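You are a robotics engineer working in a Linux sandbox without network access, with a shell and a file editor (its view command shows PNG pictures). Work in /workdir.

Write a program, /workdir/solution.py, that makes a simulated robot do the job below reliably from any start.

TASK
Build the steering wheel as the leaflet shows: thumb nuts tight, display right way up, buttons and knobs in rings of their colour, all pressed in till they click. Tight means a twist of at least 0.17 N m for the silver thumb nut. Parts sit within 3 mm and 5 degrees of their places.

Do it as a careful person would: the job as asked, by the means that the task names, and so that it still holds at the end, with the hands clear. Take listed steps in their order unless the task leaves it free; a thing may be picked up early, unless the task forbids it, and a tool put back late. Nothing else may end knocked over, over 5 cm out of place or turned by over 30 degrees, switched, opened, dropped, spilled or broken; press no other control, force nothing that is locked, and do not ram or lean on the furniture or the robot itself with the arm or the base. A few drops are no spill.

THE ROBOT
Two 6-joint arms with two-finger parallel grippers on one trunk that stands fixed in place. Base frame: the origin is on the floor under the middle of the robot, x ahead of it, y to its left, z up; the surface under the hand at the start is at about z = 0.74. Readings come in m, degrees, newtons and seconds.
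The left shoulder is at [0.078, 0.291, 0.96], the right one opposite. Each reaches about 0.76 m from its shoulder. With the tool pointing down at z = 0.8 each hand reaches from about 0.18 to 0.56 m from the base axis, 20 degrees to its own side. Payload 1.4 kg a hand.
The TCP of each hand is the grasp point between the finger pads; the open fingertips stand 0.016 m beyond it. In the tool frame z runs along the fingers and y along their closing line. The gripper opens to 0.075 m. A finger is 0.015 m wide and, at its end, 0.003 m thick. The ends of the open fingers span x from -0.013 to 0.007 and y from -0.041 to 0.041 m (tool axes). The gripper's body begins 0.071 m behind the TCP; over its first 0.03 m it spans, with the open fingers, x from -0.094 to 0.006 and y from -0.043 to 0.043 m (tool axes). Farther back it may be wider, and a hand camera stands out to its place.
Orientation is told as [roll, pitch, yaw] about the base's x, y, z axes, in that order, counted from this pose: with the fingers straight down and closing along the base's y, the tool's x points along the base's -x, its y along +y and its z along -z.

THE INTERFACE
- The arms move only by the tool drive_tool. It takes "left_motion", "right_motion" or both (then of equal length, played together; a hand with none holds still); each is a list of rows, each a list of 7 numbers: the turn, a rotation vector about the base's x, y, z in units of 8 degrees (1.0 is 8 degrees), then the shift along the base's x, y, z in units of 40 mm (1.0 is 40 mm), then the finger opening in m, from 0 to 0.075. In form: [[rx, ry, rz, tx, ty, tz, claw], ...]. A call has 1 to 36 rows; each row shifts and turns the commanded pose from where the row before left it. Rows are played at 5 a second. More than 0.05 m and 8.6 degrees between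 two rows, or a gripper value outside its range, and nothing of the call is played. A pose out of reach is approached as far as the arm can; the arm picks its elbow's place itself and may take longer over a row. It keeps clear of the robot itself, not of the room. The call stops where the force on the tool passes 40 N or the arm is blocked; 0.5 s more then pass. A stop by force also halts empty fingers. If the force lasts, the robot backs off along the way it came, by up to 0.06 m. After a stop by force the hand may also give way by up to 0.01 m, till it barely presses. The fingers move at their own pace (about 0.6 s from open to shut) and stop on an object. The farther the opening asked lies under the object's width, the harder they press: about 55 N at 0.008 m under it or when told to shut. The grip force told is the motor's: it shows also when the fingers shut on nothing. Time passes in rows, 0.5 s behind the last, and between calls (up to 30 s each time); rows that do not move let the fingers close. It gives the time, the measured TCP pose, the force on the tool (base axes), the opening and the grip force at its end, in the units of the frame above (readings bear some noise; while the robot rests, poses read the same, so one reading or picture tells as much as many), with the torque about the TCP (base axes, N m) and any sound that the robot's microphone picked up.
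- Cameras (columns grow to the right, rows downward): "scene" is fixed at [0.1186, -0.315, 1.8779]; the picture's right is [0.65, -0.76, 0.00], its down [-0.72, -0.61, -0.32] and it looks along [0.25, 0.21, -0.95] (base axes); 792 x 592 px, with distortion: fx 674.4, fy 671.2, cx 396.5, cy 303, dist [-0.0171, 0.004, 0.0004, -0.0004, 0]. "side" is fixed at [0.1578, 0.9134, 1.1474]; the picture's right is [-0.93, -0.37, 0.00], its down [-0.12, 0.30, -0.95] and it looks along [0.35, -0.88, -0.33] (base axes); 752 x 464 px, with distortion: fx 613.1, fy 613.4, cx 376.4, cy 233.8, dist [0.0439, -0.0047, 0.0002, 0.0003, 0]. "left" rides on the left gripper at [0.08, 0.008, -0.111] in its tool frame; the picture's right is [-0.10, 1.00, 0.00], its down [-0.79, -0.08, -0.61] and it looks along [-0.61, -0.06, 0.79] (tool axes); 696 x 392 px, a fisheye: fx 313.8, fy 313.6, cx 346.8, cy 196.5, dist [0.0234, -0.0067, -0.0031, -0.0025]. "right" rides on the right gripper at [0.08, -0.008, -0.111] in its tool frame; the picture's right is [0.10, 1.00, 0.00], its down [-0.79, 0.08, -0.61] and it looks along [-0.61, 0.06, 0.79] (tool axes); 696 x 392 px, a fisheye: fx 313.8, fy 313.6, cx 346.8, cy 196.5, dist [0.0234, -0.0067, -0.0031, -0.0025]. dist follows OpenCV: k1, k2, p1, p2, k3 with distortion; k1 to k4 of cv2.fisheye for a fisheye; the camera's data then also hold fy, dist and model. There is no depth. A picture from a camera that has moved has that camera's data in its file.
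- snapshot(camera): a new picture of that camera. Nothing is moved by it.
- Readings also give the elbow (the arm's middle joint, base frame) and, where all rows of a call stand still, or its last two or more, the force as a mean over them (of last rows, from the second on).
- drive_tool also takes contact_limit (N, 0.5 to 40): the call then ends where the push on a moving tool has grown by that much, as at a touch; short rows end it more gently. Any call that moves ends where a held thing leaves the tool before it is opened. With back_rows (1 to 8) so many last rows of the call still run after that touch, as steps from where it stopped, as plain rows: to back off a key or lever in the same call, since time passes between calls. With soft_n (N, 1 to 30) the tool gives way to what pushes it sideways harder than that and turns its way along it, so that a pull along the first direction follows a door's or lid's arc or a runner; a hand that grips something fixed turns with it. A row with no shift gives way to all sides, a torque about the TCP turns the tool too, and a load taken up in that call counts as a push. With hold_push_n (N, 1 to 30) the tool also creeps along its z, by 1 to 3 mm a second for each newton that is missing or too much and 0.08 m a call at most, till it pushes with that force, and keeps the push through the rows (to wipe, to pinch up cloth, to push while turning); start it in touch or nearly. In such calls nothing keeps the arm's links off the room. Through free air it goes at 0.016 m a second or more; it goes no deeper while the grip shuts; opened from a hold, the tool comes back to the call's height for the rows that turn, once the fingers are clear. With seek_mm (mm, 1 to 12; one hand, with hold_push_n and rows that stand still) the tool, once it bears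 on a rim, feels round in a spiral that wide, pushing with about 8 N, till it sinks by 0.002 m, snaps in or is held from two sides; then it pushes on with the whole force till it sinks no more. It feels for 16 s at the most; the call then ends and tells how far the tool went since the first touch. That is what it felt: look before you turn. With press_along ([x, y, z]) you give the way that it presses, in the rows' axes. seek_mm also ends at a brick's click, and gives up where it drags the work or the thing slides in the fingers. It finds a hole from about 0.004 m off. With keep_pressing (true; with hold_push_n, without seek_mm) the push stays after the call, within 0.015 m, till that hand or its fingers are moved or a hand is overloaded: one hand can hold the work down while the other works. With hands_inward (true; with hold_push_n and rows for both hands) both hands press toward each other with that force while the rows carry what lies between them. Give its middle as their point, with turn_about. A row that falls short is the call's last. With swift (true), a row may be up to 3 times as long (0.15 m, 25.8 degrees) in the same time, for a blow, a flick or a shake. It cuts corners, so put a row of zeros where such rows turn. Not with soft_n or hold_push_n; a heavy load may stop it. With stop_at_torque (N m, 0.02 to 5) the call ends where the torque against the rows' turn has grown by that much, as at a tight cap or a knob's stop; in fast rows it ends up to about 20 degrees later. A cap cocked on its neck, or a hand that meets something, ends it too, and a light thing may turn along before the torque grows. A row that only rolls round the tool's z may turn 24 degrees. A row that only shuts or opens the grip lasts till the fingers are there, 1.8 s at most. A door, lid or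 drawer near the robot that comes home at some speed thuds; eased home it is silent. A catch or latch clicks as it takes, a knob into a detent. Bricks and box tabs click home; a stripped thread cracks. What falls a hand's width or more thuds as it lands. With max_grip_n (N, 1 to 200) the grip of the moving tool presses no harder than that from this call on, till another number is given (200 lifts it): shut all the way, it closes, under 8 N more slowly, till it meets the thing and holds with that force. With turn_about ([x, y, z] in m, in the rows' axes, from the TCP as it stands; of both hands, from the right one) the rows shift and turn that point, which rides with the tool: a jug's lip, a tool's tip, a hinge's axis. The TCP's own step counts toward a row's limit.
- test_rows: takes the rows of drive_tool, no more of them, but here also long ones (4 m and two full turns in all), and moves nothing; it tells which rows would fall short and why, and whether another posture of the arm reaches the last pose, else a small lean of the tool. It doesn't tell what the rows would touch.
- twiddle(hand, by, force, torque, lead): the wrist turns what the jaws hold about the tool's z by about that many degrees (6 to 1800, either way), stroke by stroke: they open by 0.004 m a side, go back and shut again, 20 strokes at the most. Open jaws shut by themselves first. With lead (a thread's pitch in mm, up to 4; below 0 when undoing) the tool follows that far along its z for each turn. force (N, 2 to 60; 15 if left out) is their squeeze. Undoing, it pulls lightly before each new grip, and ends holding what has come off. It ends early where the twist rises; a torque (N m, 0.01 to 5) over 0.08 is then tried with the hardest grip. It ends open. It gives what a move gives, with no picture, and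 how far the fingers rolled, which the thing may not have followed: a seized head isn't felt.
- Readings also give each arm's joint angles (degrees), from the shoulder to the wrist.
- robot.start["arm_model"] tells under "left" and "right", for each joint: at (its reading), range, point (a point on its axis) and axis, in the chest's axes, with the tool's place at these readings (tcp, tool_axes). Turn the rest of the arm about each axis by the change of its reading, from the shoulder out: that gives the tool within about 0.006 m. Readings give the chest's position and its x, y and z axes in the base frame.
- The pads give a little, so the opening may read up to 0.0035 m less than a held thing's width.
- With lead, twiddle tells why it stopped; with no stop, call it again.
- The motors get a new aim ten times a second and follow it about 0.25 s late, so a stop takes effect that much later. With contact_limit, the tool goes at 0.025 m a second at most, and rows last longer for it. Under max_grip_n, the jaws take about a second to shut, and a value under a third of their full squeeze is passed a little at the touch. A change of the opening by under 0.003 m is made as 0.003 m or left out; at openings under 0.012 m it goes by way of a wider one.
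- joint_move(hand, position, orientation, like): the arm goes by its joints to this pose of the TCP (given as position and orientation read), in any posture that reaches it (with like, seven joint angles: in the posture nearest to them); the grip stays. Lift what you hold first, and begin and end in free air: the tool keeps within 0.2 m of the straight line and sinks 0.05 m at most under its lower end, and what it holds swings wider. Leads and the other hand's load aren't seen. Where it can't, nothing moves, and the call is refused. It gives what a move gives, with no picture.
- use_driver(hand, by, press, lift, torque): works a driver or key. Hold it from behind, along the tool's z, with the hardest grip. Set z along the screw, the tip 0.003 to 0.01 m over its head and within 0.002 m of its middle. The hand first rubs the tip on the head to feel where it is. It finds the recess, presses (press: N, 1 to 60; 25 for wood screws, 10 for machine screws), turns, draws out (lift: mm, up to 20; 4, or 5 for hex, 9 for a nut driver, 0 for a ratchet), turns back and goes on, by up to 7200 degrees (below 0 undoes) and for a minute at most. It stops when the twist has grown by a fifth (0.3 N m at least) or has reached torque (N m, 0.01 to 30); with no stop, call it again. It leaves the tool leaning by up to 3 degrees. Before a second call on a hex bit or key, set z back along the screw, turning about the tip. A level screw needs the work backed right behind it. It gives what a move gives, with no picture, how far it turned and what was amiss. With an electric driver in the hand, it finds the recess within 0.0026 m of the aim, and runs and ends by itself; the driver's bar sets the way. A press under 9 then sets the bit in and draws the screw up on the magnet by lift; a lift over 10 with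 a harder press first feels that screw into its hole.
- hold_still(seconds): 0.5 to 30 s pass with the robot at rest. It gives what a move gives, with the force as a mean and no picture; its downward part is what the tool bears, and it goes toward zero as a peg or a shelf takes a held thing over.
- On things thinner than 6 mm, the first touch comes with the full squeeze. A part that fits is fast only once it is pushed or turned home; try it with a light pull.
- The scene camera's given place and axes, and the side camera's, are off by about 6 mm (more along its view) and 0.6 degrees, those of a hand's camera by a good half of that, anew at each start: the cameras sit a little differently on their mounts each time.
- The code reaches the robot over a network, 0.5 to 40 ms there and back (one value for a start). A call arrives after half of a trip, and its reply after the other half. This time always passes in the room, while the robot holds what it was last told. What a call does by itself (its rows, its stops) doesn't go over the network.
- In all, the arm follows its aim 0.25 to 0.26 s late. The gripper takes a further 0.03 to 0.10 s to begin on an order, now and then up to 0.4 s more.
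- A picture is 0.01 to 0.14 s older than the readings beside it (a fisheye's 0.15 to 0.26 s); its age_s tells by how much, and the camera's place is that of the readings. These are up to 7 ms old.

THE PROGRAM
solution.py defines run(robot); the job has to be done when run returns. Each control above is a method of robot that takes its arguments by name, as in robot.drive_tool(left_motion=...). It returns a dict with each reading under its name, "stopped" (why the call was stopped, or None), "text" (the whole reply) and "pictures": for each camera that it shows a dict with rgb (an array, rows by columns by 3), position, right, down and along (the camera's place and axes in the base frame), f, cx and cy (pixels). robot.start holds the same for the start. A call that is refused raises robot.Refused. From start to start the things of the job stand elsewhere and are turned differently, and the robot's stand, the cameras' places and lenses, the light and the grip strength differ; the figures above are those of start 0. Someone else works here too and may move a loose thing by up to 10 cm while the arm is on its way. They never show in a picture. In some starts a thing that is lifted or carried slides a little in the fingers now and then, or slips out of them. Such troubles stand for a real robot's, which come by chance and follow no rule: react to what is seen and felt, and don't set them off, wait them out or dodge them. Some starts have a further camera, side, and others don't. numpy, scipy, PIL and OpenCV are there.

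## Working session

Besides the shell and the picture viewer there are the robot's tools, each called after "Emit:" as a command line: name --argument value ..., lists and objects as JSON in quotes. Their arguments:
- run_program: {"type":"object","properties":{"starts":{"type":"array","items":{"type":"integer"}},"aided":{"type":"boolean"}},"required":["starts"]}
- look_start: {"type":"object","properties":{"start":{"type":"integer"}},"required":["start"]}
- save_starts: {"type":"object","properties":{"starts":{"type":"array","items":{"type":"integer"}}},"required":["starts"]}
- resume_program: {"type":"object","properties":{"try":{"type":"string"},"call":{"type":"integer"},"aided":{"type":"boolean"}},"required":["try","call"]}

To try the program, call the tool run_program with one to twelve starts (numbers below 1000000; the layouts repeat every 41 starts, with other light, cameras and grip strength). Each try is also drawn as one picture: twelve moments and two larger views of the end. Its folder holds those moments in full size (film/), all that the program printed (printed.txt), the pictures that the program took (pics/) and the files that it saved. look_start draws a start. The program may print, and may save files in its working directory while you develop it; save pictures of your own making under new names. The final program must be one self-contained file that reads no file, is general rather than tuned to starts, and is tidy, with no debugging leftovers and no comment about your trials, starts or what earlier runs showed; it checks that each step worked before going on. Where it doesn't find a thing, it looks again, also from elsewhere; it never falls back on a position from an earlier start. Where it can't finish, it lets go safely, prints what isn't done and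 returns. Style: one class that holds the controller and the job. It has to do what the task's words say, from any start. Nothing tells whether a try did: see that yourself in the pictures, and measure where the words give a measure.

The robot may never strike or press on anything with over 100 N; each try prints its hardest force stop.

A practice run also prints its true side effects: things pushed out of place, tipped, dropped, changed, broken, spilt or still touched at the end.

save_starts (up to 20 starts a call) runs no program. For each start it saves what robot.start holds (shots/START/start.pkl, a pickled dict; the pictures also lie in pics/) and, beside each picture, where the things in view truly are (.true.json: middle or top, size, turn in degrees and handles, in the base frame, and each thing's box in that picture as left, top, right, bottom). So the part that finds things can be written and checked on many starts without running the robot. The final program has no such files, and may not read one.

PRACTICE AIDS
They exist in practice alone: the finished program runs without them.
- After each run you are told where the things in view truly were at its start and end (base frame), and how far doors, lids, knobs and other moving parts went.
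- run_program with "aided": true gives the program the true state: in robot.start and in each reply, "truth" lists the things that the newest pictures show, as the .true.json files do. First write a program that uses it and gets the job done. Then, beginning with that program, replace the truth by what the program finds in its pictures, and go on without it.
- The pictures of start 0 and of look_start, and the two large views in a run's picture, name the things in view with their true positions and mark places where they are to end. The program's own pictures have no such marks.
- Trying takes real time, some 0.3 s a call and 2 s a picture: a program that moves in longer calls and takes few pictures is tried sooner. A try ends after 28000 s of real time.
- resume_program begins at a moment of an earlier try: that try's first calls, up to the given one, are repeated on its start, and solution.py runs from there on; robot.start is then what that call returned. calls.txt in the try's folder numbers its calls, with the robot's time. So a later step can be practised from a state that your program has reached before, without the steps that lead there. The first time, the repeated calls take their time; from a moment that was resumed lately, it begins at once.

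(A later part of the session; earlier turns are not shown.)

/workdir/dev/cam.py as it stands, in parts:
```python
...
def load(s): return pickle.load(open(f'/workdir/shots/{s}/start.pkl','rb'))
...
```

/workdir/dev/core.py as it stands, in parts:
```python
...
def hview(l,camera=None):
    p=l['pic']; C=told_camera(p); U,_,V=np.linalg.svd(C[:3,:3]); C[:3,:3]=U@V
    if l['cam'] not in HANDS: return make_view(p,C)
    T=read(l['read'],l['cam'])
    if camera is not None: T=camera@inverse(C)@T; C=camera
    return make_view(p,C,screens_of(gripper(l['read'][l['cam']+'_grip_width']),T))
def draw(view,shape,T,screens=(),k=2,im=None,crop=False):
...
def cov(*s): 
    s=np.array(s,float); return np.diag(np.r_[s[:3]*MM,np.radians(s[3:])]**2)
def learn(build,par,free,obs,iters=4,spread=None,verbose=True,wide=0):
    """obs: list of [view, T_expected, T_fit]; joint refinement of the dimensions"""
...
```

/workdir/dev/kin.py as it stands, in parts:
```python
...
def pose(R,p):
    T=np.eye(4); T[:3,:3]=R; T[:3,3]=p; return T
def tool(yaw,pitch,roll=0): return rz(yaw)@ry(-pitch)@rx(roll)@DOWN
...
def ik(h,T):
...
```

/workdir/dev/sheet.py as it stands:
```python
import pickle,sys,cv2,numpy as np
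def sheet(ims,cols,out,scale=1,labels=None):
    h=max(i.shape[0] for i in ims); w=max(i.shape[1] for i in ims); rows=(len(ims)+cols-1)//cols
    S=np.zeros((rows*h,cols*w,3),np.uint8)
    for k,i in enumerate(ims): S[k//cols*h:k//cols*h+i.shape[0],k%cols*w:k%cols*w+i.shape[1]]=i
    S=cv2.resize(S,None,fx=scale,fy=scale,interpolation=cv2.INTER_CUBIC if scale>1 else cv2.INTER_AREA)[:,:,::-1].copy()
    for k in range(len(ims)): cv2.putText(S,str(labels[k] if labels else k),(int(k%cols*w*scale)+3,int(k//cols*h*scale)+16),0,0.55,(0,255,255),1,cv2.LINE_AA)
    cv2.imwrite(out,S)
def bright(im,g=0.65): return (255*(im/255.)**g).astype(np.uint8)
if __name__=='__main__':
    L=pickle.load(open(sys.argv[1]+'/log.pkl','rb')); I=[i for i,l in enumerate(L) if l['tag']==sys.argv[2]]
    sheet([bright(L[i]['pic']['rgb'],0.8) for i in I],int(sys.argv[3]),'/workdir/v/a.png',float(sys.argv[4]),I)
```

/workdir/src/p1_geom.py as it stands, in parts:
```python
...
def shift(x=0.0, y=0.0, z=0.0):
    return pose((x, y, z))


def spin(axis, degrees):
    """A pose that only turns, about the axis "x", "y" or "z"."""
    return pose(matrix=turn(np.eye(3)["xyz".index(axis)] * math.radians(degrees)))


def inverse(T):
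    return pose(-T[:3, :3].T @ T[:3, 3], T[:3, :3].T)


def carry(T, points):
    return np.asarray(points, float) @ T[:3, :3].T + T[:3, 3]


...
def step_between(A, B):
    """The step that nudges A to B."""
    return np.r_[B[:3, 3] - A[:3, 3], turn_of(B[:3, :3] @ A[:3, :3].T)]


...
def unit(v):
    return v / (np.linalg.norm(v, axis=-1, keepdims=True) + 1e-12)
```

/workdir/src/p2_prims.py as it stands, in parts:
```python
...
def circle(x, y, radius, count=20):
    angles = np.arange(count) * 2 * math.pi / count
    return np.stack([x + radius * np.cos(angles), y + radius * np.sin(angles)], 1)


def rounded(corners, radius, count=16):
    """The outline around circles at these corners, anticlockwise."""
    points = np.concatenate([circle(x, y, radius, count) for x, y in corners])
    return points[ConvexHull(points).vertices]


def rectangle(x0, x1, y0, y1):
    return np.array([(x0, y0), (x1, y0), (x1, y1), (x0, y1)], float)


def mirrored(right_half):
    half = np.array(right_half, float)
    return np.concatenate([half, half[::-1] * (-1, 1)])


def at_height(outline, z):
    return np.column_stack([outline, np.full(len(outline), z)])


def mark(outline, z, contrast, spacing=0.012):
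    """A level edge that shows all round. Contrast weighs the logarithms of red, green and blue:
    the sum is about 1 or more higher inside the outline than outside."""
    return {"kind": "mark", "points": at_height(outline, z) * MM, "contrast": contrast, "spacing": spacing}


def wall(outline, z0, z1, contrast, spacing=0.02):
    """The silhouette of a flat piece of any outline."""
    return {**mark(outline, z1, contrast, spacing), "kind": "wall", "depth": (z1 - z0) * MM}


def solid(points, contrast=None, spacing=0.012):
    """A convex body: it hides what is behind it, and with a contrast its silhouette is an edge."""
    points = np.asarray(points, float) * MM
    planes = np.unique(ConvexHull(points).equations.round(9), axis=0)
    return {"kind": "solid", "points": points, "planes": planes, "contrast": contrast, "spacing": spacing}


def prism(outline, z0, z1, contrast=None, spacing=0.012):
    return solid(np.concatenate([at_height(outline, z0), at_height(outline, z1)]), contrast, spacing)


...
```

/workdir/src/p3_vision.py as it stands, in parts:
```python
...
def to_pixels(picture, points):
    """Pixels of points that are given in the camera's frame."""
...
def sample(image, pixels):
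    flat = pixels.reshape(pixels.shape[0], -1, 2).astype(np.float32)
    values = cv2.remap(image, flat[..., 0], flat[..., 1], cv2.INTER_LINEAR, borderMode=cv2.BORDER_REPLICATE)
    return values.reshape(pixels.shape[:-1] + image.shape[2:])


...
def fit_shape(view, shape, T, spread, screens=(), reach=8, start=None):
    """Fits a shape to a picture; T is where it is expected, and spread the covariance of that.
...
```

View /workdir/v/a.png

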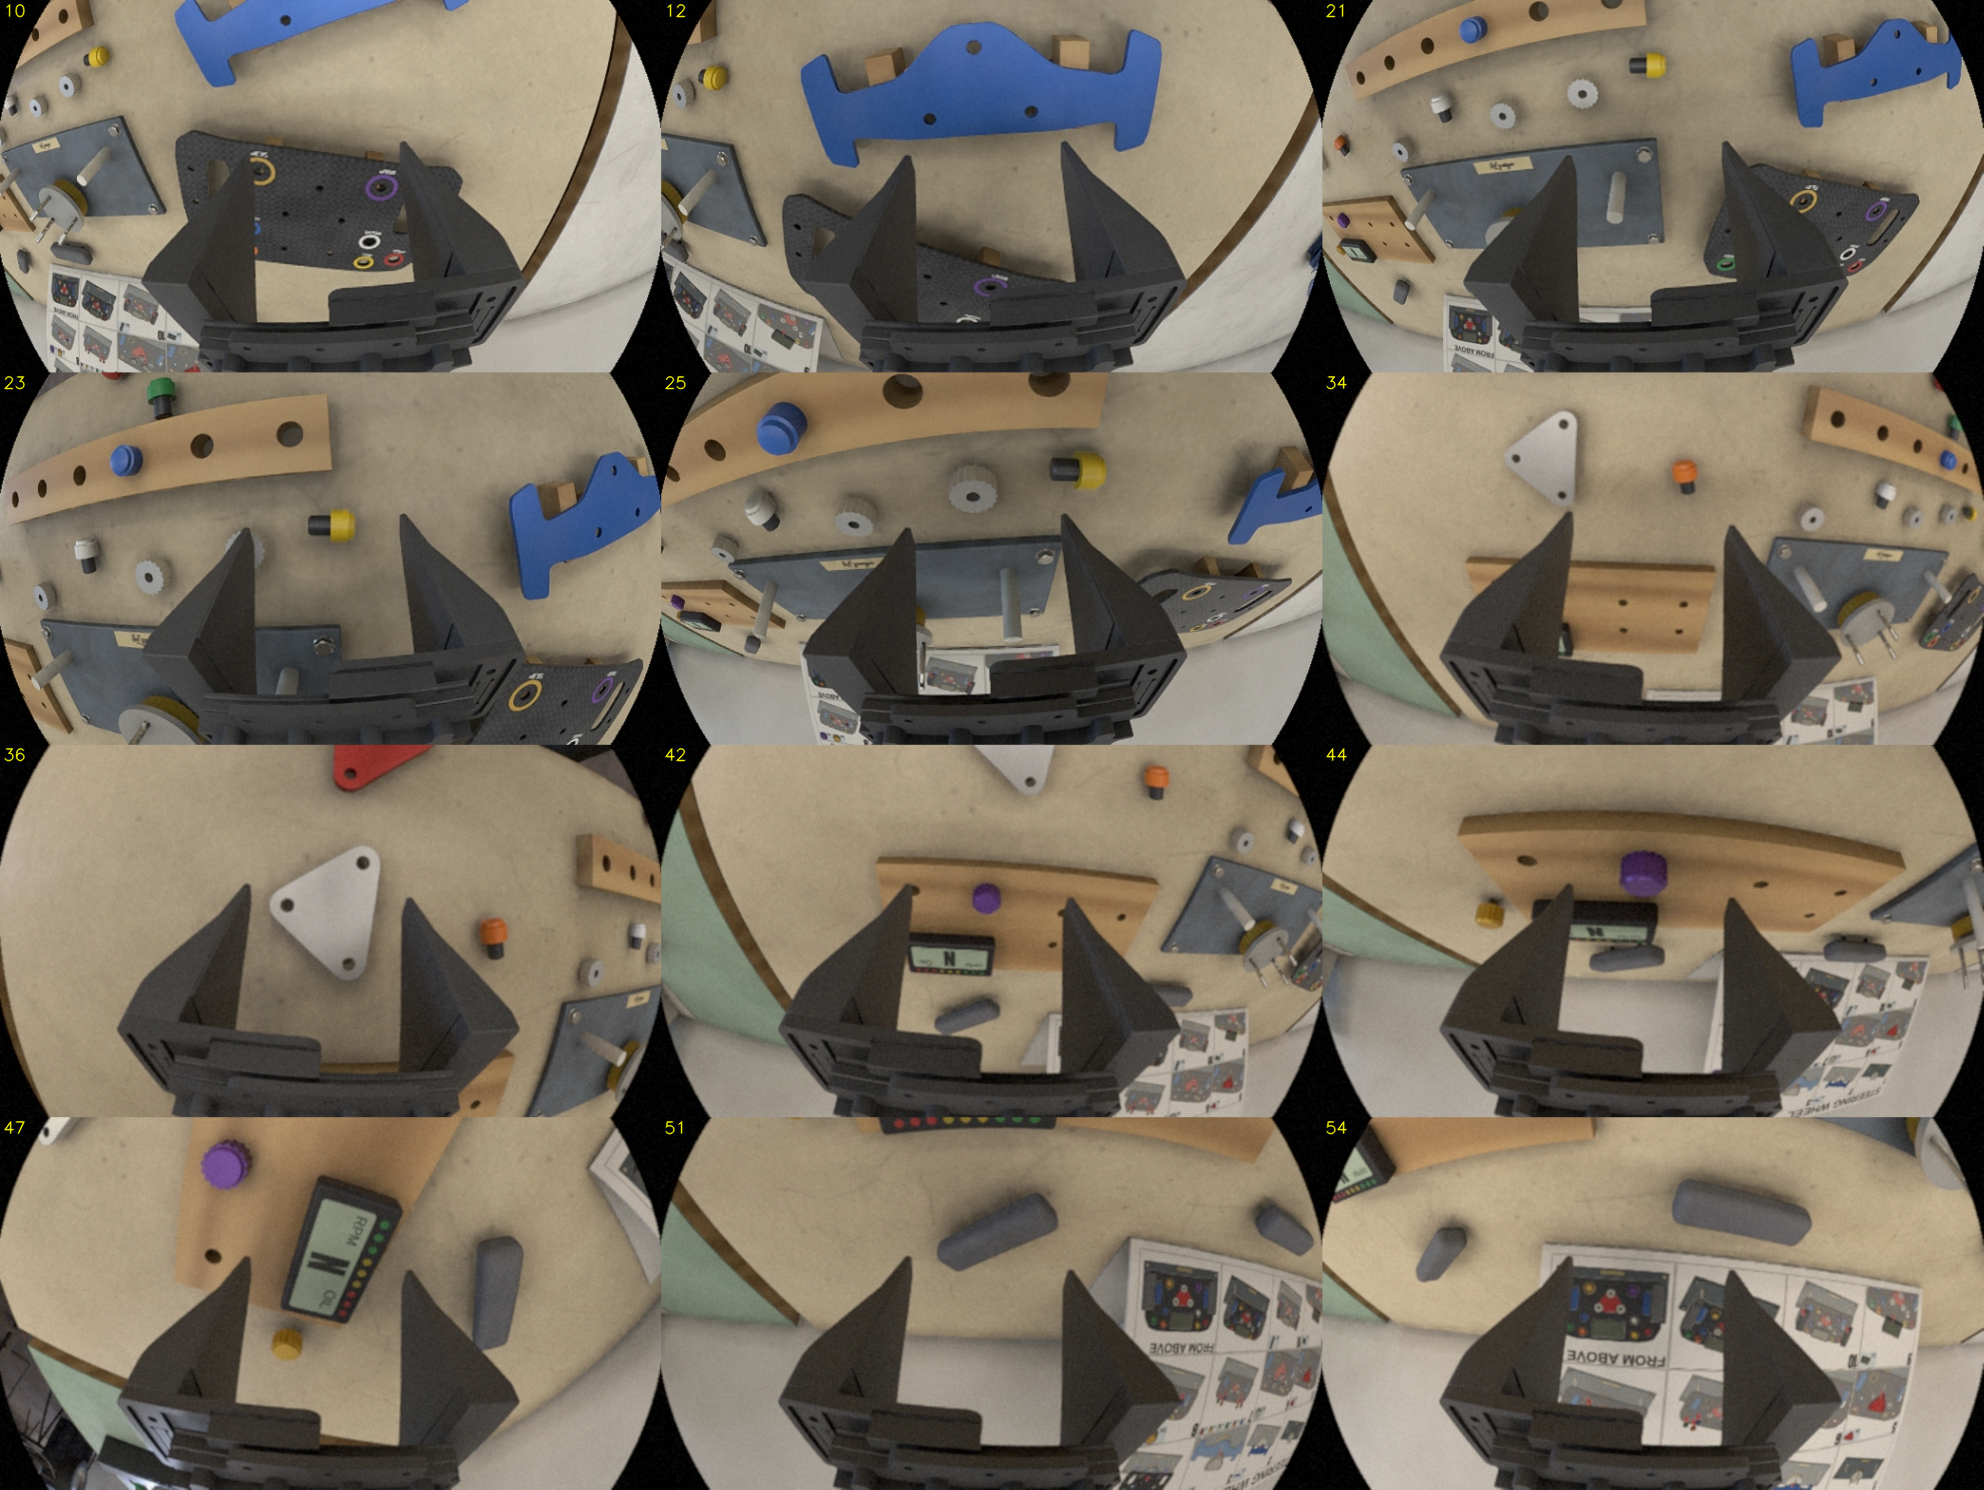

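```bash
cd /workdir/dev; cat > r1.py <<'E'
from kin import *
from cam import load
import collections
print(collections.Counter(tuple(np.round(load(s)['chest position'],2)) for s in range(41)))
def ok(h,T):
    q,sl=ik(h,T); return sl>0.003 and q[2]>=19 and abs(q[3])<85 and abs(q[5])<116 and 4<q[4]<176
for d in (.45,.5,.55,.58,.6,.62,.64,.66,.68,.7,.72,.75):
    out=[]
    for yaw in (0,30,60,90,115,140,180):
        P=[p for p in range(-60,65,2) if ok('left',pose(tool(yaw,p),[.06+d,.3,.815]))]
        out.append(f'{yaw}:{(min(P),max(P)) if P else None}')
    print(d,*out)
E
python r1.py; cat s2.py; cat m2.py
```

```text
Counter({(np.float64(-0.0), np.float64(0.0), np.float64(0.96)): 41})
0.45 0:(-6, 64) 30:(-8, 64) 60:(-18, 64) 90:(-58, 56) 115:(-60, 14) 140:None 180:None
0.5 0:(6, 64) 30:(4, 64) 60:(0, 64) 90:(-36, 46) 115:(-60, 14) 140:None 180:None
0.55 0:(18, 64) 30:(18, 64) 60:(24, 64) 90:None 115:(-60, -6) 140:None 180:None
0.58 0:(24, 64) 30:(26, 64) 60:(40, 64) 90:None 115:(-60, -30) 140:None 180:None
0.6 0:(30, 64) 30:(32, 64) 60:(50, 64) 90:None 115:(-60, -58) 140:None 180:None
0.62 0:(34, 64) 30:(38, 64) 60:(62, 64) 90:None 115:None 140:None 180:None
0.64 0:(38, 64) 30:(44, 64) 60:None 90:None 115:None 140:None 180:None
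0.66 0:(44, 64) 30:(50, 64) 60:None 90:None 115:None 140:None 180:None
0.68 0:(48, 64) 30:(56, 64) 60:None 90:None 115:None 140:None 180:None
0.7 0:(54, 64) 30:(62, 64) 60:None 90:None 115:None 140:None 180:None
0.72 0:(62, 64) 30:None 60:None 90:None 115:None 140:None 180:None
0.75 0:None 30:None 60:None 90:None 115:None 140:None 180:None
from sheet import *
L=pickle.load(open('../runs/007_start0/log.pkl','rb'))
print([(i,l['tag']) for i,l in enumerate(L)])
I=[i for i,l in enumerate(L) if l['tag'] in('btn','grip')]
sheet([bright(L[i]['pic']['rgb'][40:260,200:500],0.8) for i in I],4,'../v/a.png',1.55,I)
L6=pickle.load(open('../runs/006_start0/log.pkl','rb'))
I=[i for i,l in enumerate(L6) if l['tag']=='leaf']
sheet([bright(L6[i]['pic']['rgb'][::-1,::-1][70:392,120:580],0.9) for i in (I[0],I[2])],2,'../v/b.png',2,I)
from cam import *
for k in range(16,41,9):
    ims=[]
    for s in range(k,k+9):
        im=ortho(load(s)['pictures']['scene'],0.745,0.1,0.9,-0.75,0.55,0.002)[:,:,::-1].copy()
        cv2.putText(im,str(s),(10,30),0,1,(0,255,255),2)
        ims.append(im)
    cv2.imwrite(f'/workdir/v/o{k}.png',np.vstack([np.hstack(ims[i:i+3]) for i in (0,3,6)]))
```

View /workdir/v/o16.png

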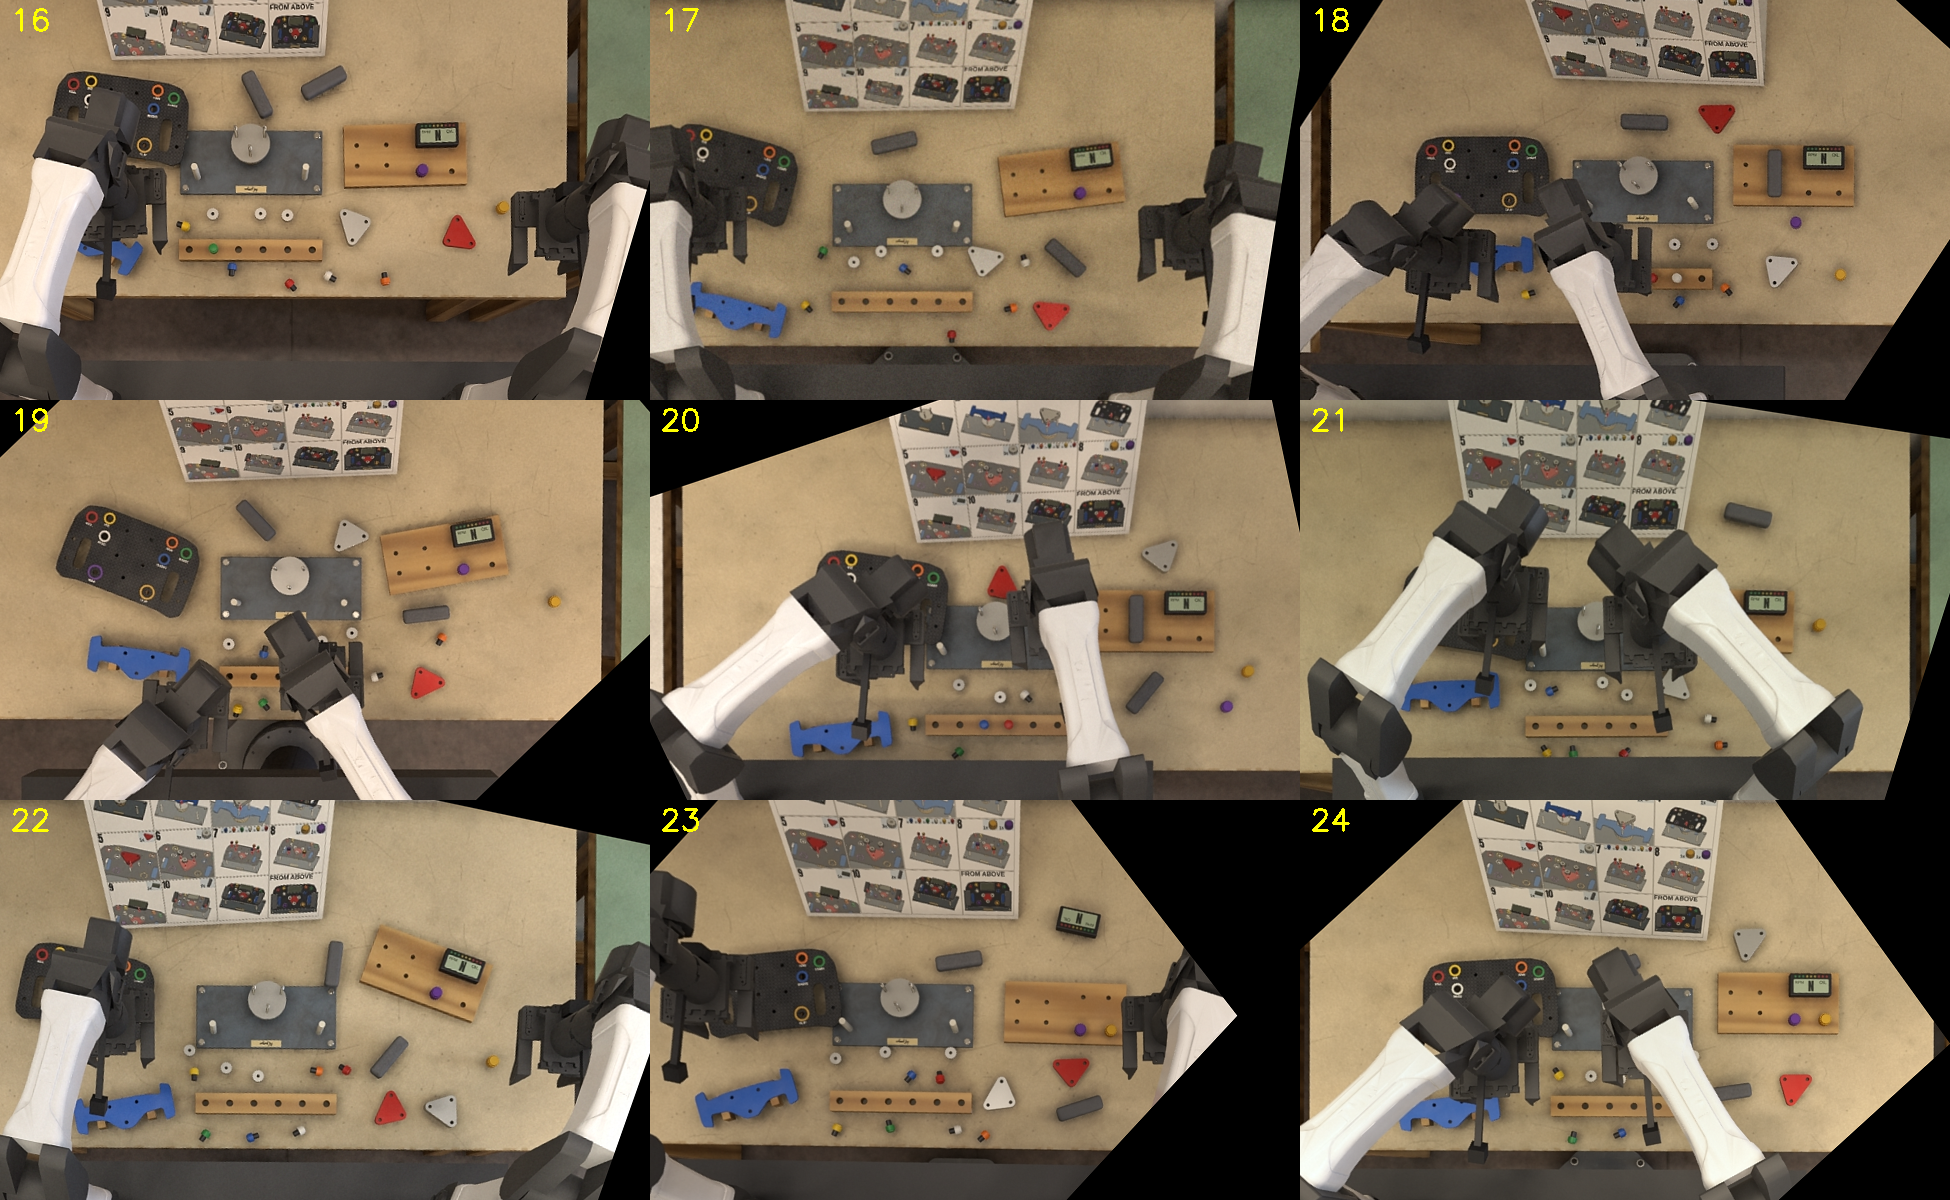

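```bash
cd /workdir/dev; cat > z1.py <<'E'
from core import *
L=pickle.load(open('../runs/007_start0/log.pkl','rb'))
def crop(i,c,s=130,k=3):
    im=L[i]['pic']['rgb']; return cv2.resize(bright(cv2.getRectSubPix(im,(s,s),c),.8),(390,390),interpolation=cv2.INTER_CUBIC)
def at(i,X,s=100):
    v=hview(L[i]); return crop(i,tuple(map(float,to_pixels(v['picture'],carry(inverse(v['camera']),X)))),s)
ims=[crop(25,(328,122),80),crop(25,(440,102),80),crop(25,(125,58),80),crop(25,(105,145),70),crop(23,(350,160),80),
crop(47,(238,48),80),crop(47,(302,238),60),crop(47,(360,140),190),crop(47,(525,185),140),crop(44,(338,135),80),
crop(44,(285,185),160),crop(51,(355,120),150),crop(54,(440,100),170),crop(36,(345,175),170),crop(36,(520,205),70)]
sheet(ims,5,'../v/a.png',1)
E
python z1.py
```

```text
(no output)
```

View /workdir/v/a.png

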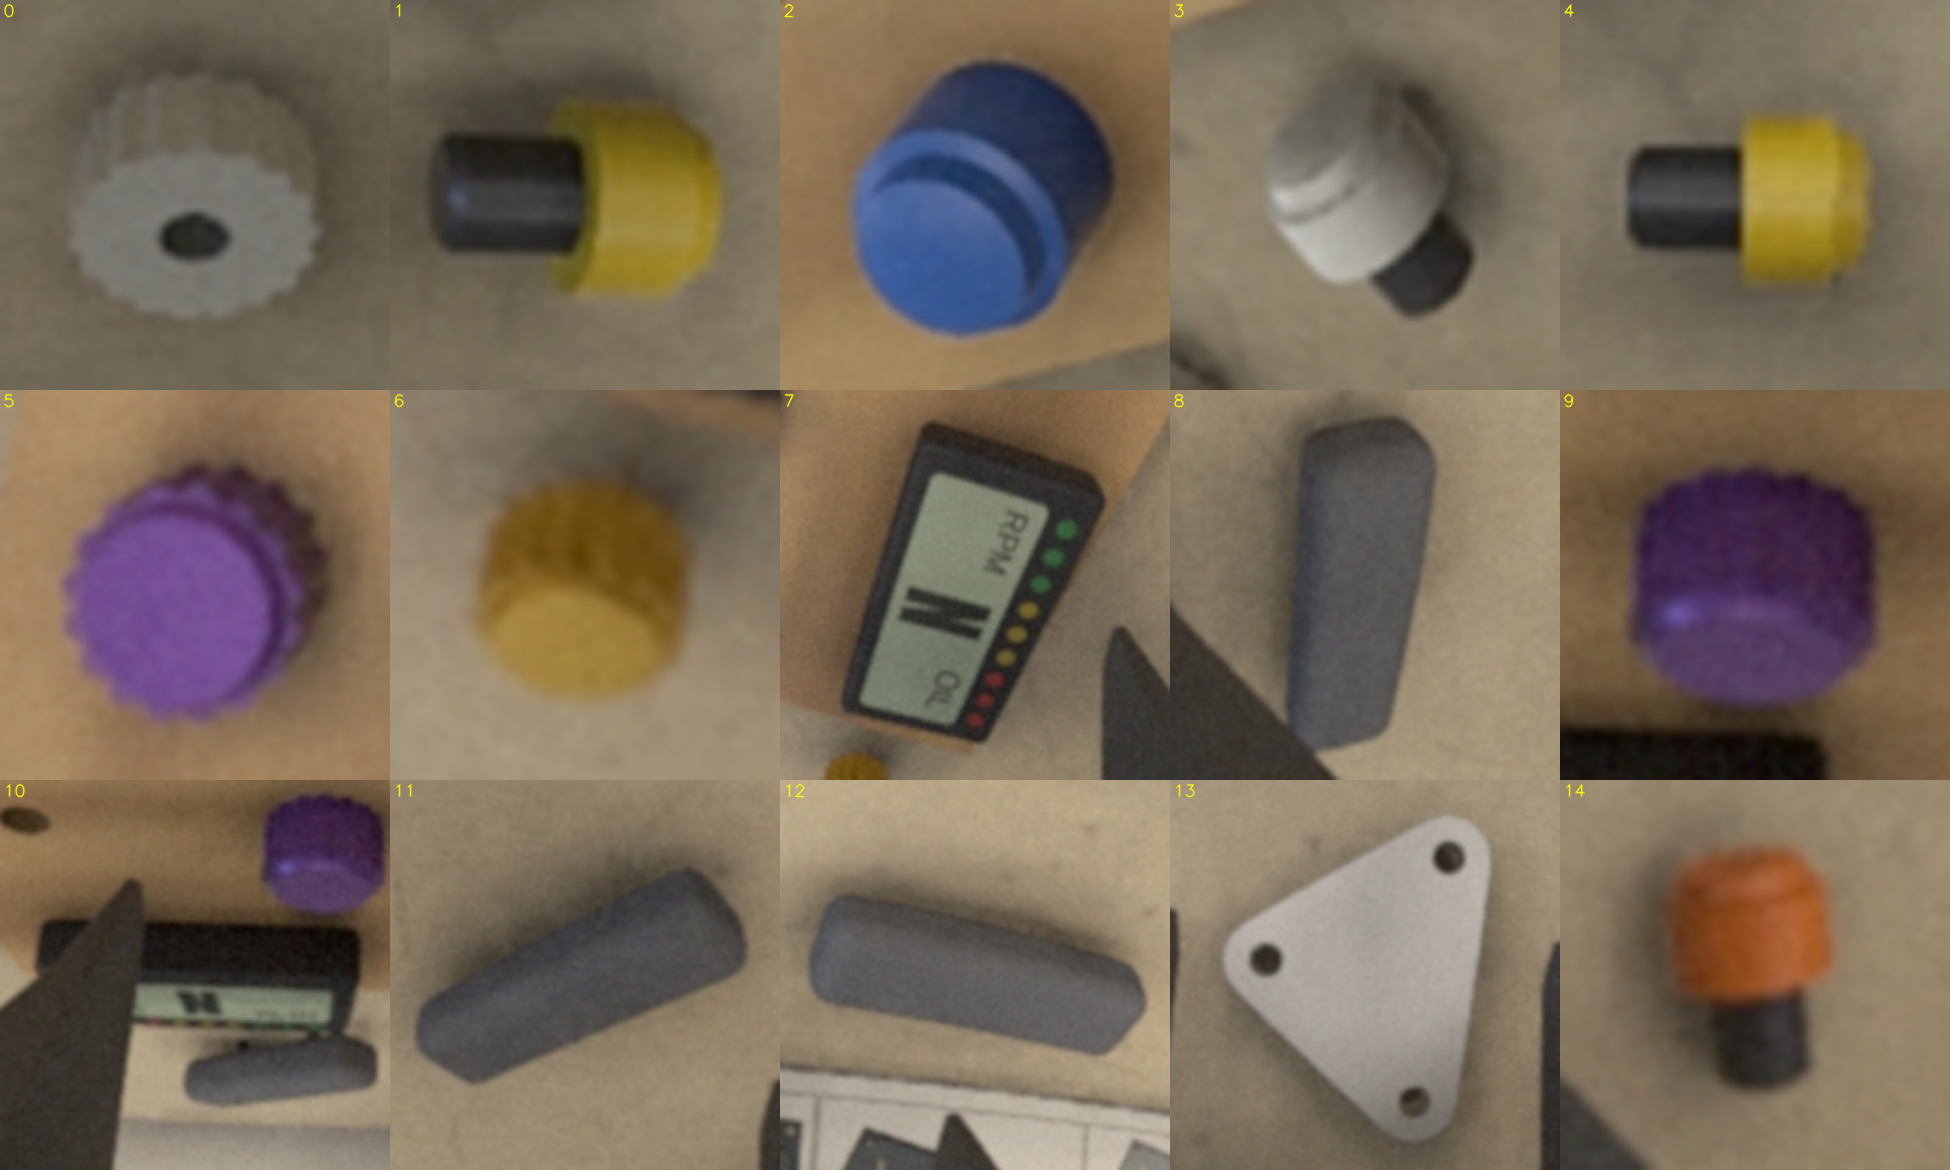

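```bash
cd /workdir/dev; cat > lb.py <<'E'
from core import *
L=pickle.load(open('../runs/007_start0/log.pkl','rb'))
def rect(v,T,x0,x1,y0,y1,res=.25):
    A=np.arange(x0,x1,res);B=np.arange(y1,y0,-res)
    X=np.stack([*np.meshgrid(A,B),np.zeros((len(B),len(A)))],-1)*MM
    m=bright(sample(v['picture']['rgb'],to_pixels(v['picture'],carry(inverse(v['camera'])@T,X))),.8).copy()
    for x in range(x0,x1,10):
        for y in range(y0,y1,10): cv2.circle(m,(int((x-x0)/res),int((y1-y)/res)),1,(255,0,0),-1)
    return m
OUT=np.array([(6,-37),(13,-34),(20,-28),(28,-20),(37,-14.5),(50,-12),(74,-12),(76,-33),(80,-35),(95,-32),(98,-28),(98,30),(94,35),(82,38),(77,35),(75,20),(40,20.5)],float)
BLUE=np.array([-.8,0,.8])
def normals(P):
    t=np.roll(P,-1,0)-np.roll(P,1,0); return unit(np.stack([t[:,1],-t[:,0]],1))
par={f'{a}{i}':0 for i in range(len(OUT)) for a in 'xy'}; par.update(r=3.4)
def outl(p): return OUT+np.array([(p[f'x{i}'],p[f'y{i}']) for i in range(len(OUT))])
def build(p):
    return [wall(mirrored(outl(p)),-4,0,BLUE,.008)]+[mark(circle(x,y,p['r']),0,-BLUE*1.5,.004) for x,y in((27,10),(-27,10),(0,-26))]
T0=shift(.327,.292,.766)@spin('z',-74); sp=cov(12,12,5,3,3,4)
if __name__=='__main__':
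  obs=[]
  for i in range(10,17):
    v=hview(L[i]); f=fit_shape(v,build(par),T0,sp,reach=24); print(i,round(f['share'],2),f['count'],(step_between(T0,f['pose'])*[1e3,1e3,1e3,57.3,57.3,57.3]).round(1))
    if f['share']>.3: obs.append([v,T0,f['pose']])
  learn(build,par,list(par),obs,12,sp,wide=4)
  print(outl(par).round(1).tolist())
  sheet([rect(o[0],o[2],-110,110,-50,50) for o in obs[1:3]]+[draw(o[0],build(par),o[2],k=2)[:400,250:1130] for o in obs[1:3]],2,'../v/a.png',1)
E
python lb.py
```

```text
10 0.69 201 [-0.9 -1.1 -6.2 -3.9  1.8 -2.9]
11 0.59 420 [-3.  -3.7  3.2 -0.6 -1.7 -1.4]
12 0.51 593 [-1.8 -3.2  1.1 -0.6  0.6 -2.1]
13 0.58 443 [-2.4 -3.6  4.3 -1.3 -0.2 -1.2]
14 0.6 397 [-2.3  1.5  8.2  2.7  0.9 -2.1]
15 0.54 410 [-0.4 -5.3  6.1 -2.4  2.4 -1.5]
16 0.52 624 [-1.4  0.5 -0.3 -0.7 -0.2 -4.1]
rms,share [0.305 0.906] min share 0.75
x0=2.82(0.41) y0=-0.69(0.09) x1=1.35(0.76) y1=-1.35(0.45) x2=-1.85(2.02) y2=-4.42(1.71) x3=6.11(1.23) y3=1.36(1.02) x4=2.25(0.64) y4=-0.59(0.31) x5=-3.43(0.84) y5=-0.83(0.16) x6=2.60(0.19) y6=2.45(0.12) x7=2.28(0.21) y7=0.25(0.42) x8=0.89(0.38) y8=0.07(0.15) x9=0.25(0.30) y9=1.59(0.18) x10=-0.21(0.21) y10=5.24(0.65) x11=-0.09(0.17) y11=-5.21(0.72) x12=1.41(0.29) y12=-2.35(0.21) x13=-0.32(0.71) y13=-0.96(0.24) x14=1.44(0.20) y14=1.29(0.40) x15=1.90(0.22) y15=-3.68(0.12) x16=-2.61(0.62) y16=1.46(0.07) r=3.48(0.03)
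[[8.8, -37.7], [14.3, -35.3], [18.1, -32.4], [34.1, -18.6], [39.2, -15.1], [46.6, -12.8], [76.6, -9.5], [78.3, -32.8], [80.9, -34.9], [95.3, -30.4], [97.8, -22.8], [97.9, 24.8], [95.4, 32.7], [81.7, 37.0], [78.4, 36.3], [76.9, 16.3], [37.4, 22.0]]
```

View /workdir/v/a.png

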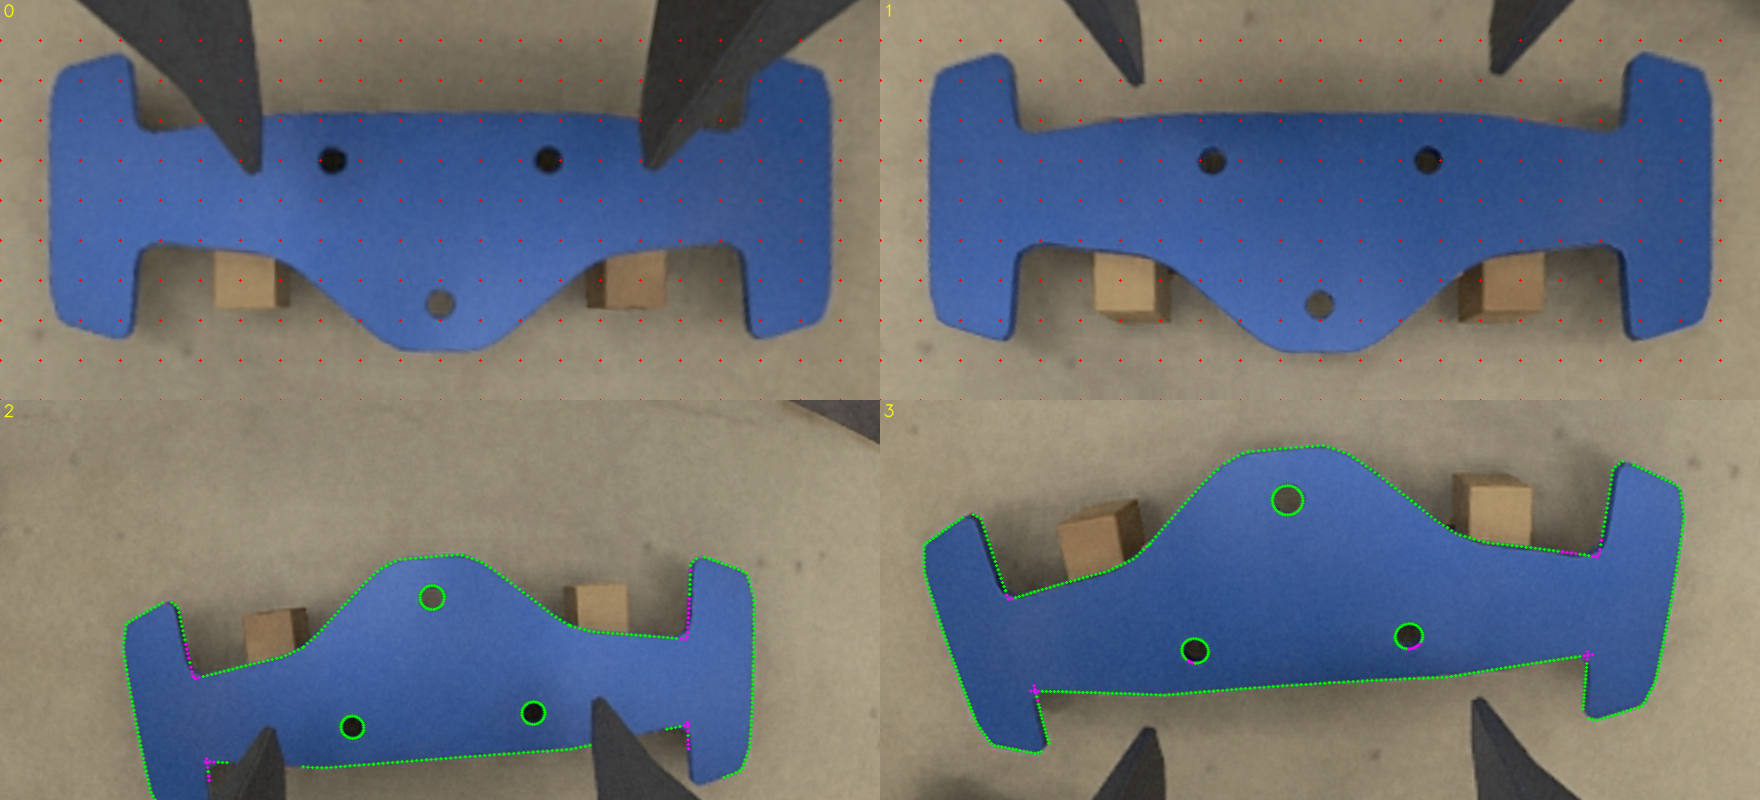

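```bash
cd /workdir/dev; cat > ls.py <<'E'
from core import *
L=pickle.load(open('../runs/007_start0/log.pkl','rb'))
V=[hview(l) for l in L]
ST=((27,10),(-27,10),(0,-26))
def tri(h,c):
    return lambda p:[prism(rounded([(p['a'],10),(-p['a'],10),(0,p['b'])],p['R'],24),0,h,c,.008)]+[mark(circle(x,y,p['r']),h,np.array([-1,-1,-1]),.004) for x,y in((p['a'],10),(-p['a'],10),(0,p['b']))]
def search(shape,T0,idx,sp,reach=20,yaws=(0,)):
    obs=[]
    for i in idx:
        best=None
        for a in yaws:
          for dx,dy in ((0,0),(8,0),(-8,0),(0,8),(0,-8),(12,12),(-12,-12),(12,-12),(-12,12)):
            T=shift(dx*MM,dy*MM)@T0@spin('z',a); f=fit_shape(V[i],shape,T,sp,reach=reach)
            if f['count']>25 and (best is None or f['share']*f['count']**.3>best['share']*best['count']**.3): best=f
        if best is None: continue
        print(' ',i,round(best['share'],2),best['count'],end=';')
        if best['share']>.45: obs.append([V[i],best['pose'].copy(),best['pose']])
    print(); return obs
def run(name,build,par,T0,idx,sp,free=None,yaws=(0,)):
    print(name); obs=search(build(par),T0,idx,sp,12,yaws); learn(build,par,free or list(par),obs,8,sp,wide=2.5)
    obs.sort(key=lambda o:np.linalg.norm(o[0]['camera'][:3,3]-o[2][:3,3]))
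    return [cv2.resize(draw(o[0],build(par),o[2],k=3,crop=int(3*314*.13*SZ/np.linalg.norm(o[0]['camera'][:3,3]-o[2][:3,3]))),(320,320)) for o in obs[:3]]
if __name__=='__main__':
  ims=[]; sp=cov(8,8,3,2,2,5); SZ=.8
  ims+=run('spacer',tri(14,np.array([(-3.5,0,3.5),(-2,0,3)])),dict(a=27,b=-26,R=9.5,r=3.4),shift(.337,-.379,.74)@spin('z',-5)@shift(0,.008),range(34,42),sp,['b','R','r'])
  ims+=run('clamp',tri(8,np.array([1.2,-1.2,0])),dict(a=27,b=-26,R=9.5,r=3.4),shift(.229,-.356,.74)@spin('z',-53)@shift(0,.008),range(34,42),sp,['b','R','r'])
  SZ=.3
  ims+=run('nut',lambda p:[prism(circle(0,0,p['R'],24),0,p['h'],np.array([(-7,0,7),(-3,0,5)]),.005),mark(circle(0,0,p['r']),p['h'],np.array([-1,-1,-1]),.003)],dict(R=11,r=3,h=13),shift(.353,.045,.74),range(21,27),sp,['r','h'])
  def btn(c): return lambda p:[solid(np.r_[at_height(circle(0,0,p['R']),0),at_height(circle(0,0,p['R']),p['h']),at_height(circle(0,0,p['d']),p['H'])],c,.005),prism(circle(0,0,p['r']),-p['s'],0,np.array([-1,-1,0]),.005)]
  ims+=run('button',btn(np.array([.5,.5,-1])),dict(R=9,h=10,d=6.5,H=13,r=5.5,s=12),shift(.338,.093,.749)@spin('x',-90),range(21,27),cov(8,8,3,2,2,8),['h','d','H','r','s'])
  ims+=run('knob',lambda p:[solid(np.r_[at_height(circle(0,0,p['R']),0),at_height(circle(0,0,p['R']),p['h']),at_height(circle(0,0,p['d']),p['H'])],np.array([0,-1,1]),.005)],dict(R=11,h=12,d=9,H=14),shift(.46,-.385,.752),range(42,51),sp,['h','d','H'])
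  SZ=.9
  ims+=run('display',lambda p:[prism(rounded([(a*(p['x']-3),b*(p['y']-3)) for a in(1,-1) for b in(1,-1)],3,8),0,p['h'],np.array([-.6,-.6,0]),.008),mark(rectangle(-p['sx'],p['sx'],p['s0'],p['s1']),p['h'],np.array([0,1,0]))],dict(x=41,y=22,h=16,sx=35,s0=-17,s1=12),shift(.527,-.415,.752)@spin('z',-90),range(42,51),sp,['y','h','sx','s0','s1'])
  sheet(ims,6,'../v/a.png',1)
E
python ls.py
```

```text
spacer
  34 0.85 186;  35 0.74 278;  36 0.99 256;  37 0.71 292;  38 0.72 273;  39 0.73 223;  40 0.72 251;  41 0.74 241;
rms,share [0.406 0.794] min share 0.73
b=-26.09(0.10) R=9.27(0.04) r=3.30(0.02)
clamp
  35 0.0 68;  36 0.94 91;  37 0.02 32;  38 0.99 224;  39 0.97 218;  40 0.89 271;  41 0.93 257;
rms,share [0.303 0.953] min share 0.9
b=-26.11(0.12) R=9.24(0.05) r=3.38(0.03)
nut
  21 0.81 108;  22 0.69 43;  23 0.62 47;  24 0.73 130;  25 0.75 170;  26 0.78 98;
rms,share [0.534 0.895] min share 0.82
r=3.11(0.06) h=9.83(0.19)
button
  21 0.98 120;  22 0.93 168;  23 0.96 160;  24 0.93 166;  25 0.92 169;  26 0.93 100;
rms,share [0.359 0.965] min share 0.94
h=8.96(0.22) d=5.89(0.18) H=13.11(0.12) r=5.56(0.05) s=12.16(0.09)
knob
  42 0.96 79;  43 0.91 121;  44 0.91 133;  45 0.83 69;  46 0.91 139;  47 0.68 125;  48 0.68 165;
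rms,share [0.406 0.862] min share 0.69
h=11.08(0.19) d=8.49(0.38) H=13.61(0.37)
display
  42 0.97 142;  43 1.0 158;  44 0.9 163;  45 0.77 305;  46 0.87 304;  47 0.82 309;  48 0.85 325;  49 0.8 344;  50 0.88 454;
rms,share [0.484 0.92 ] min share 0.59
y=21.25(0.06) h=14.88(0.09) sx=35.31(0.06) s0=-16.28(0.11) s1=10.89(0.06)
```

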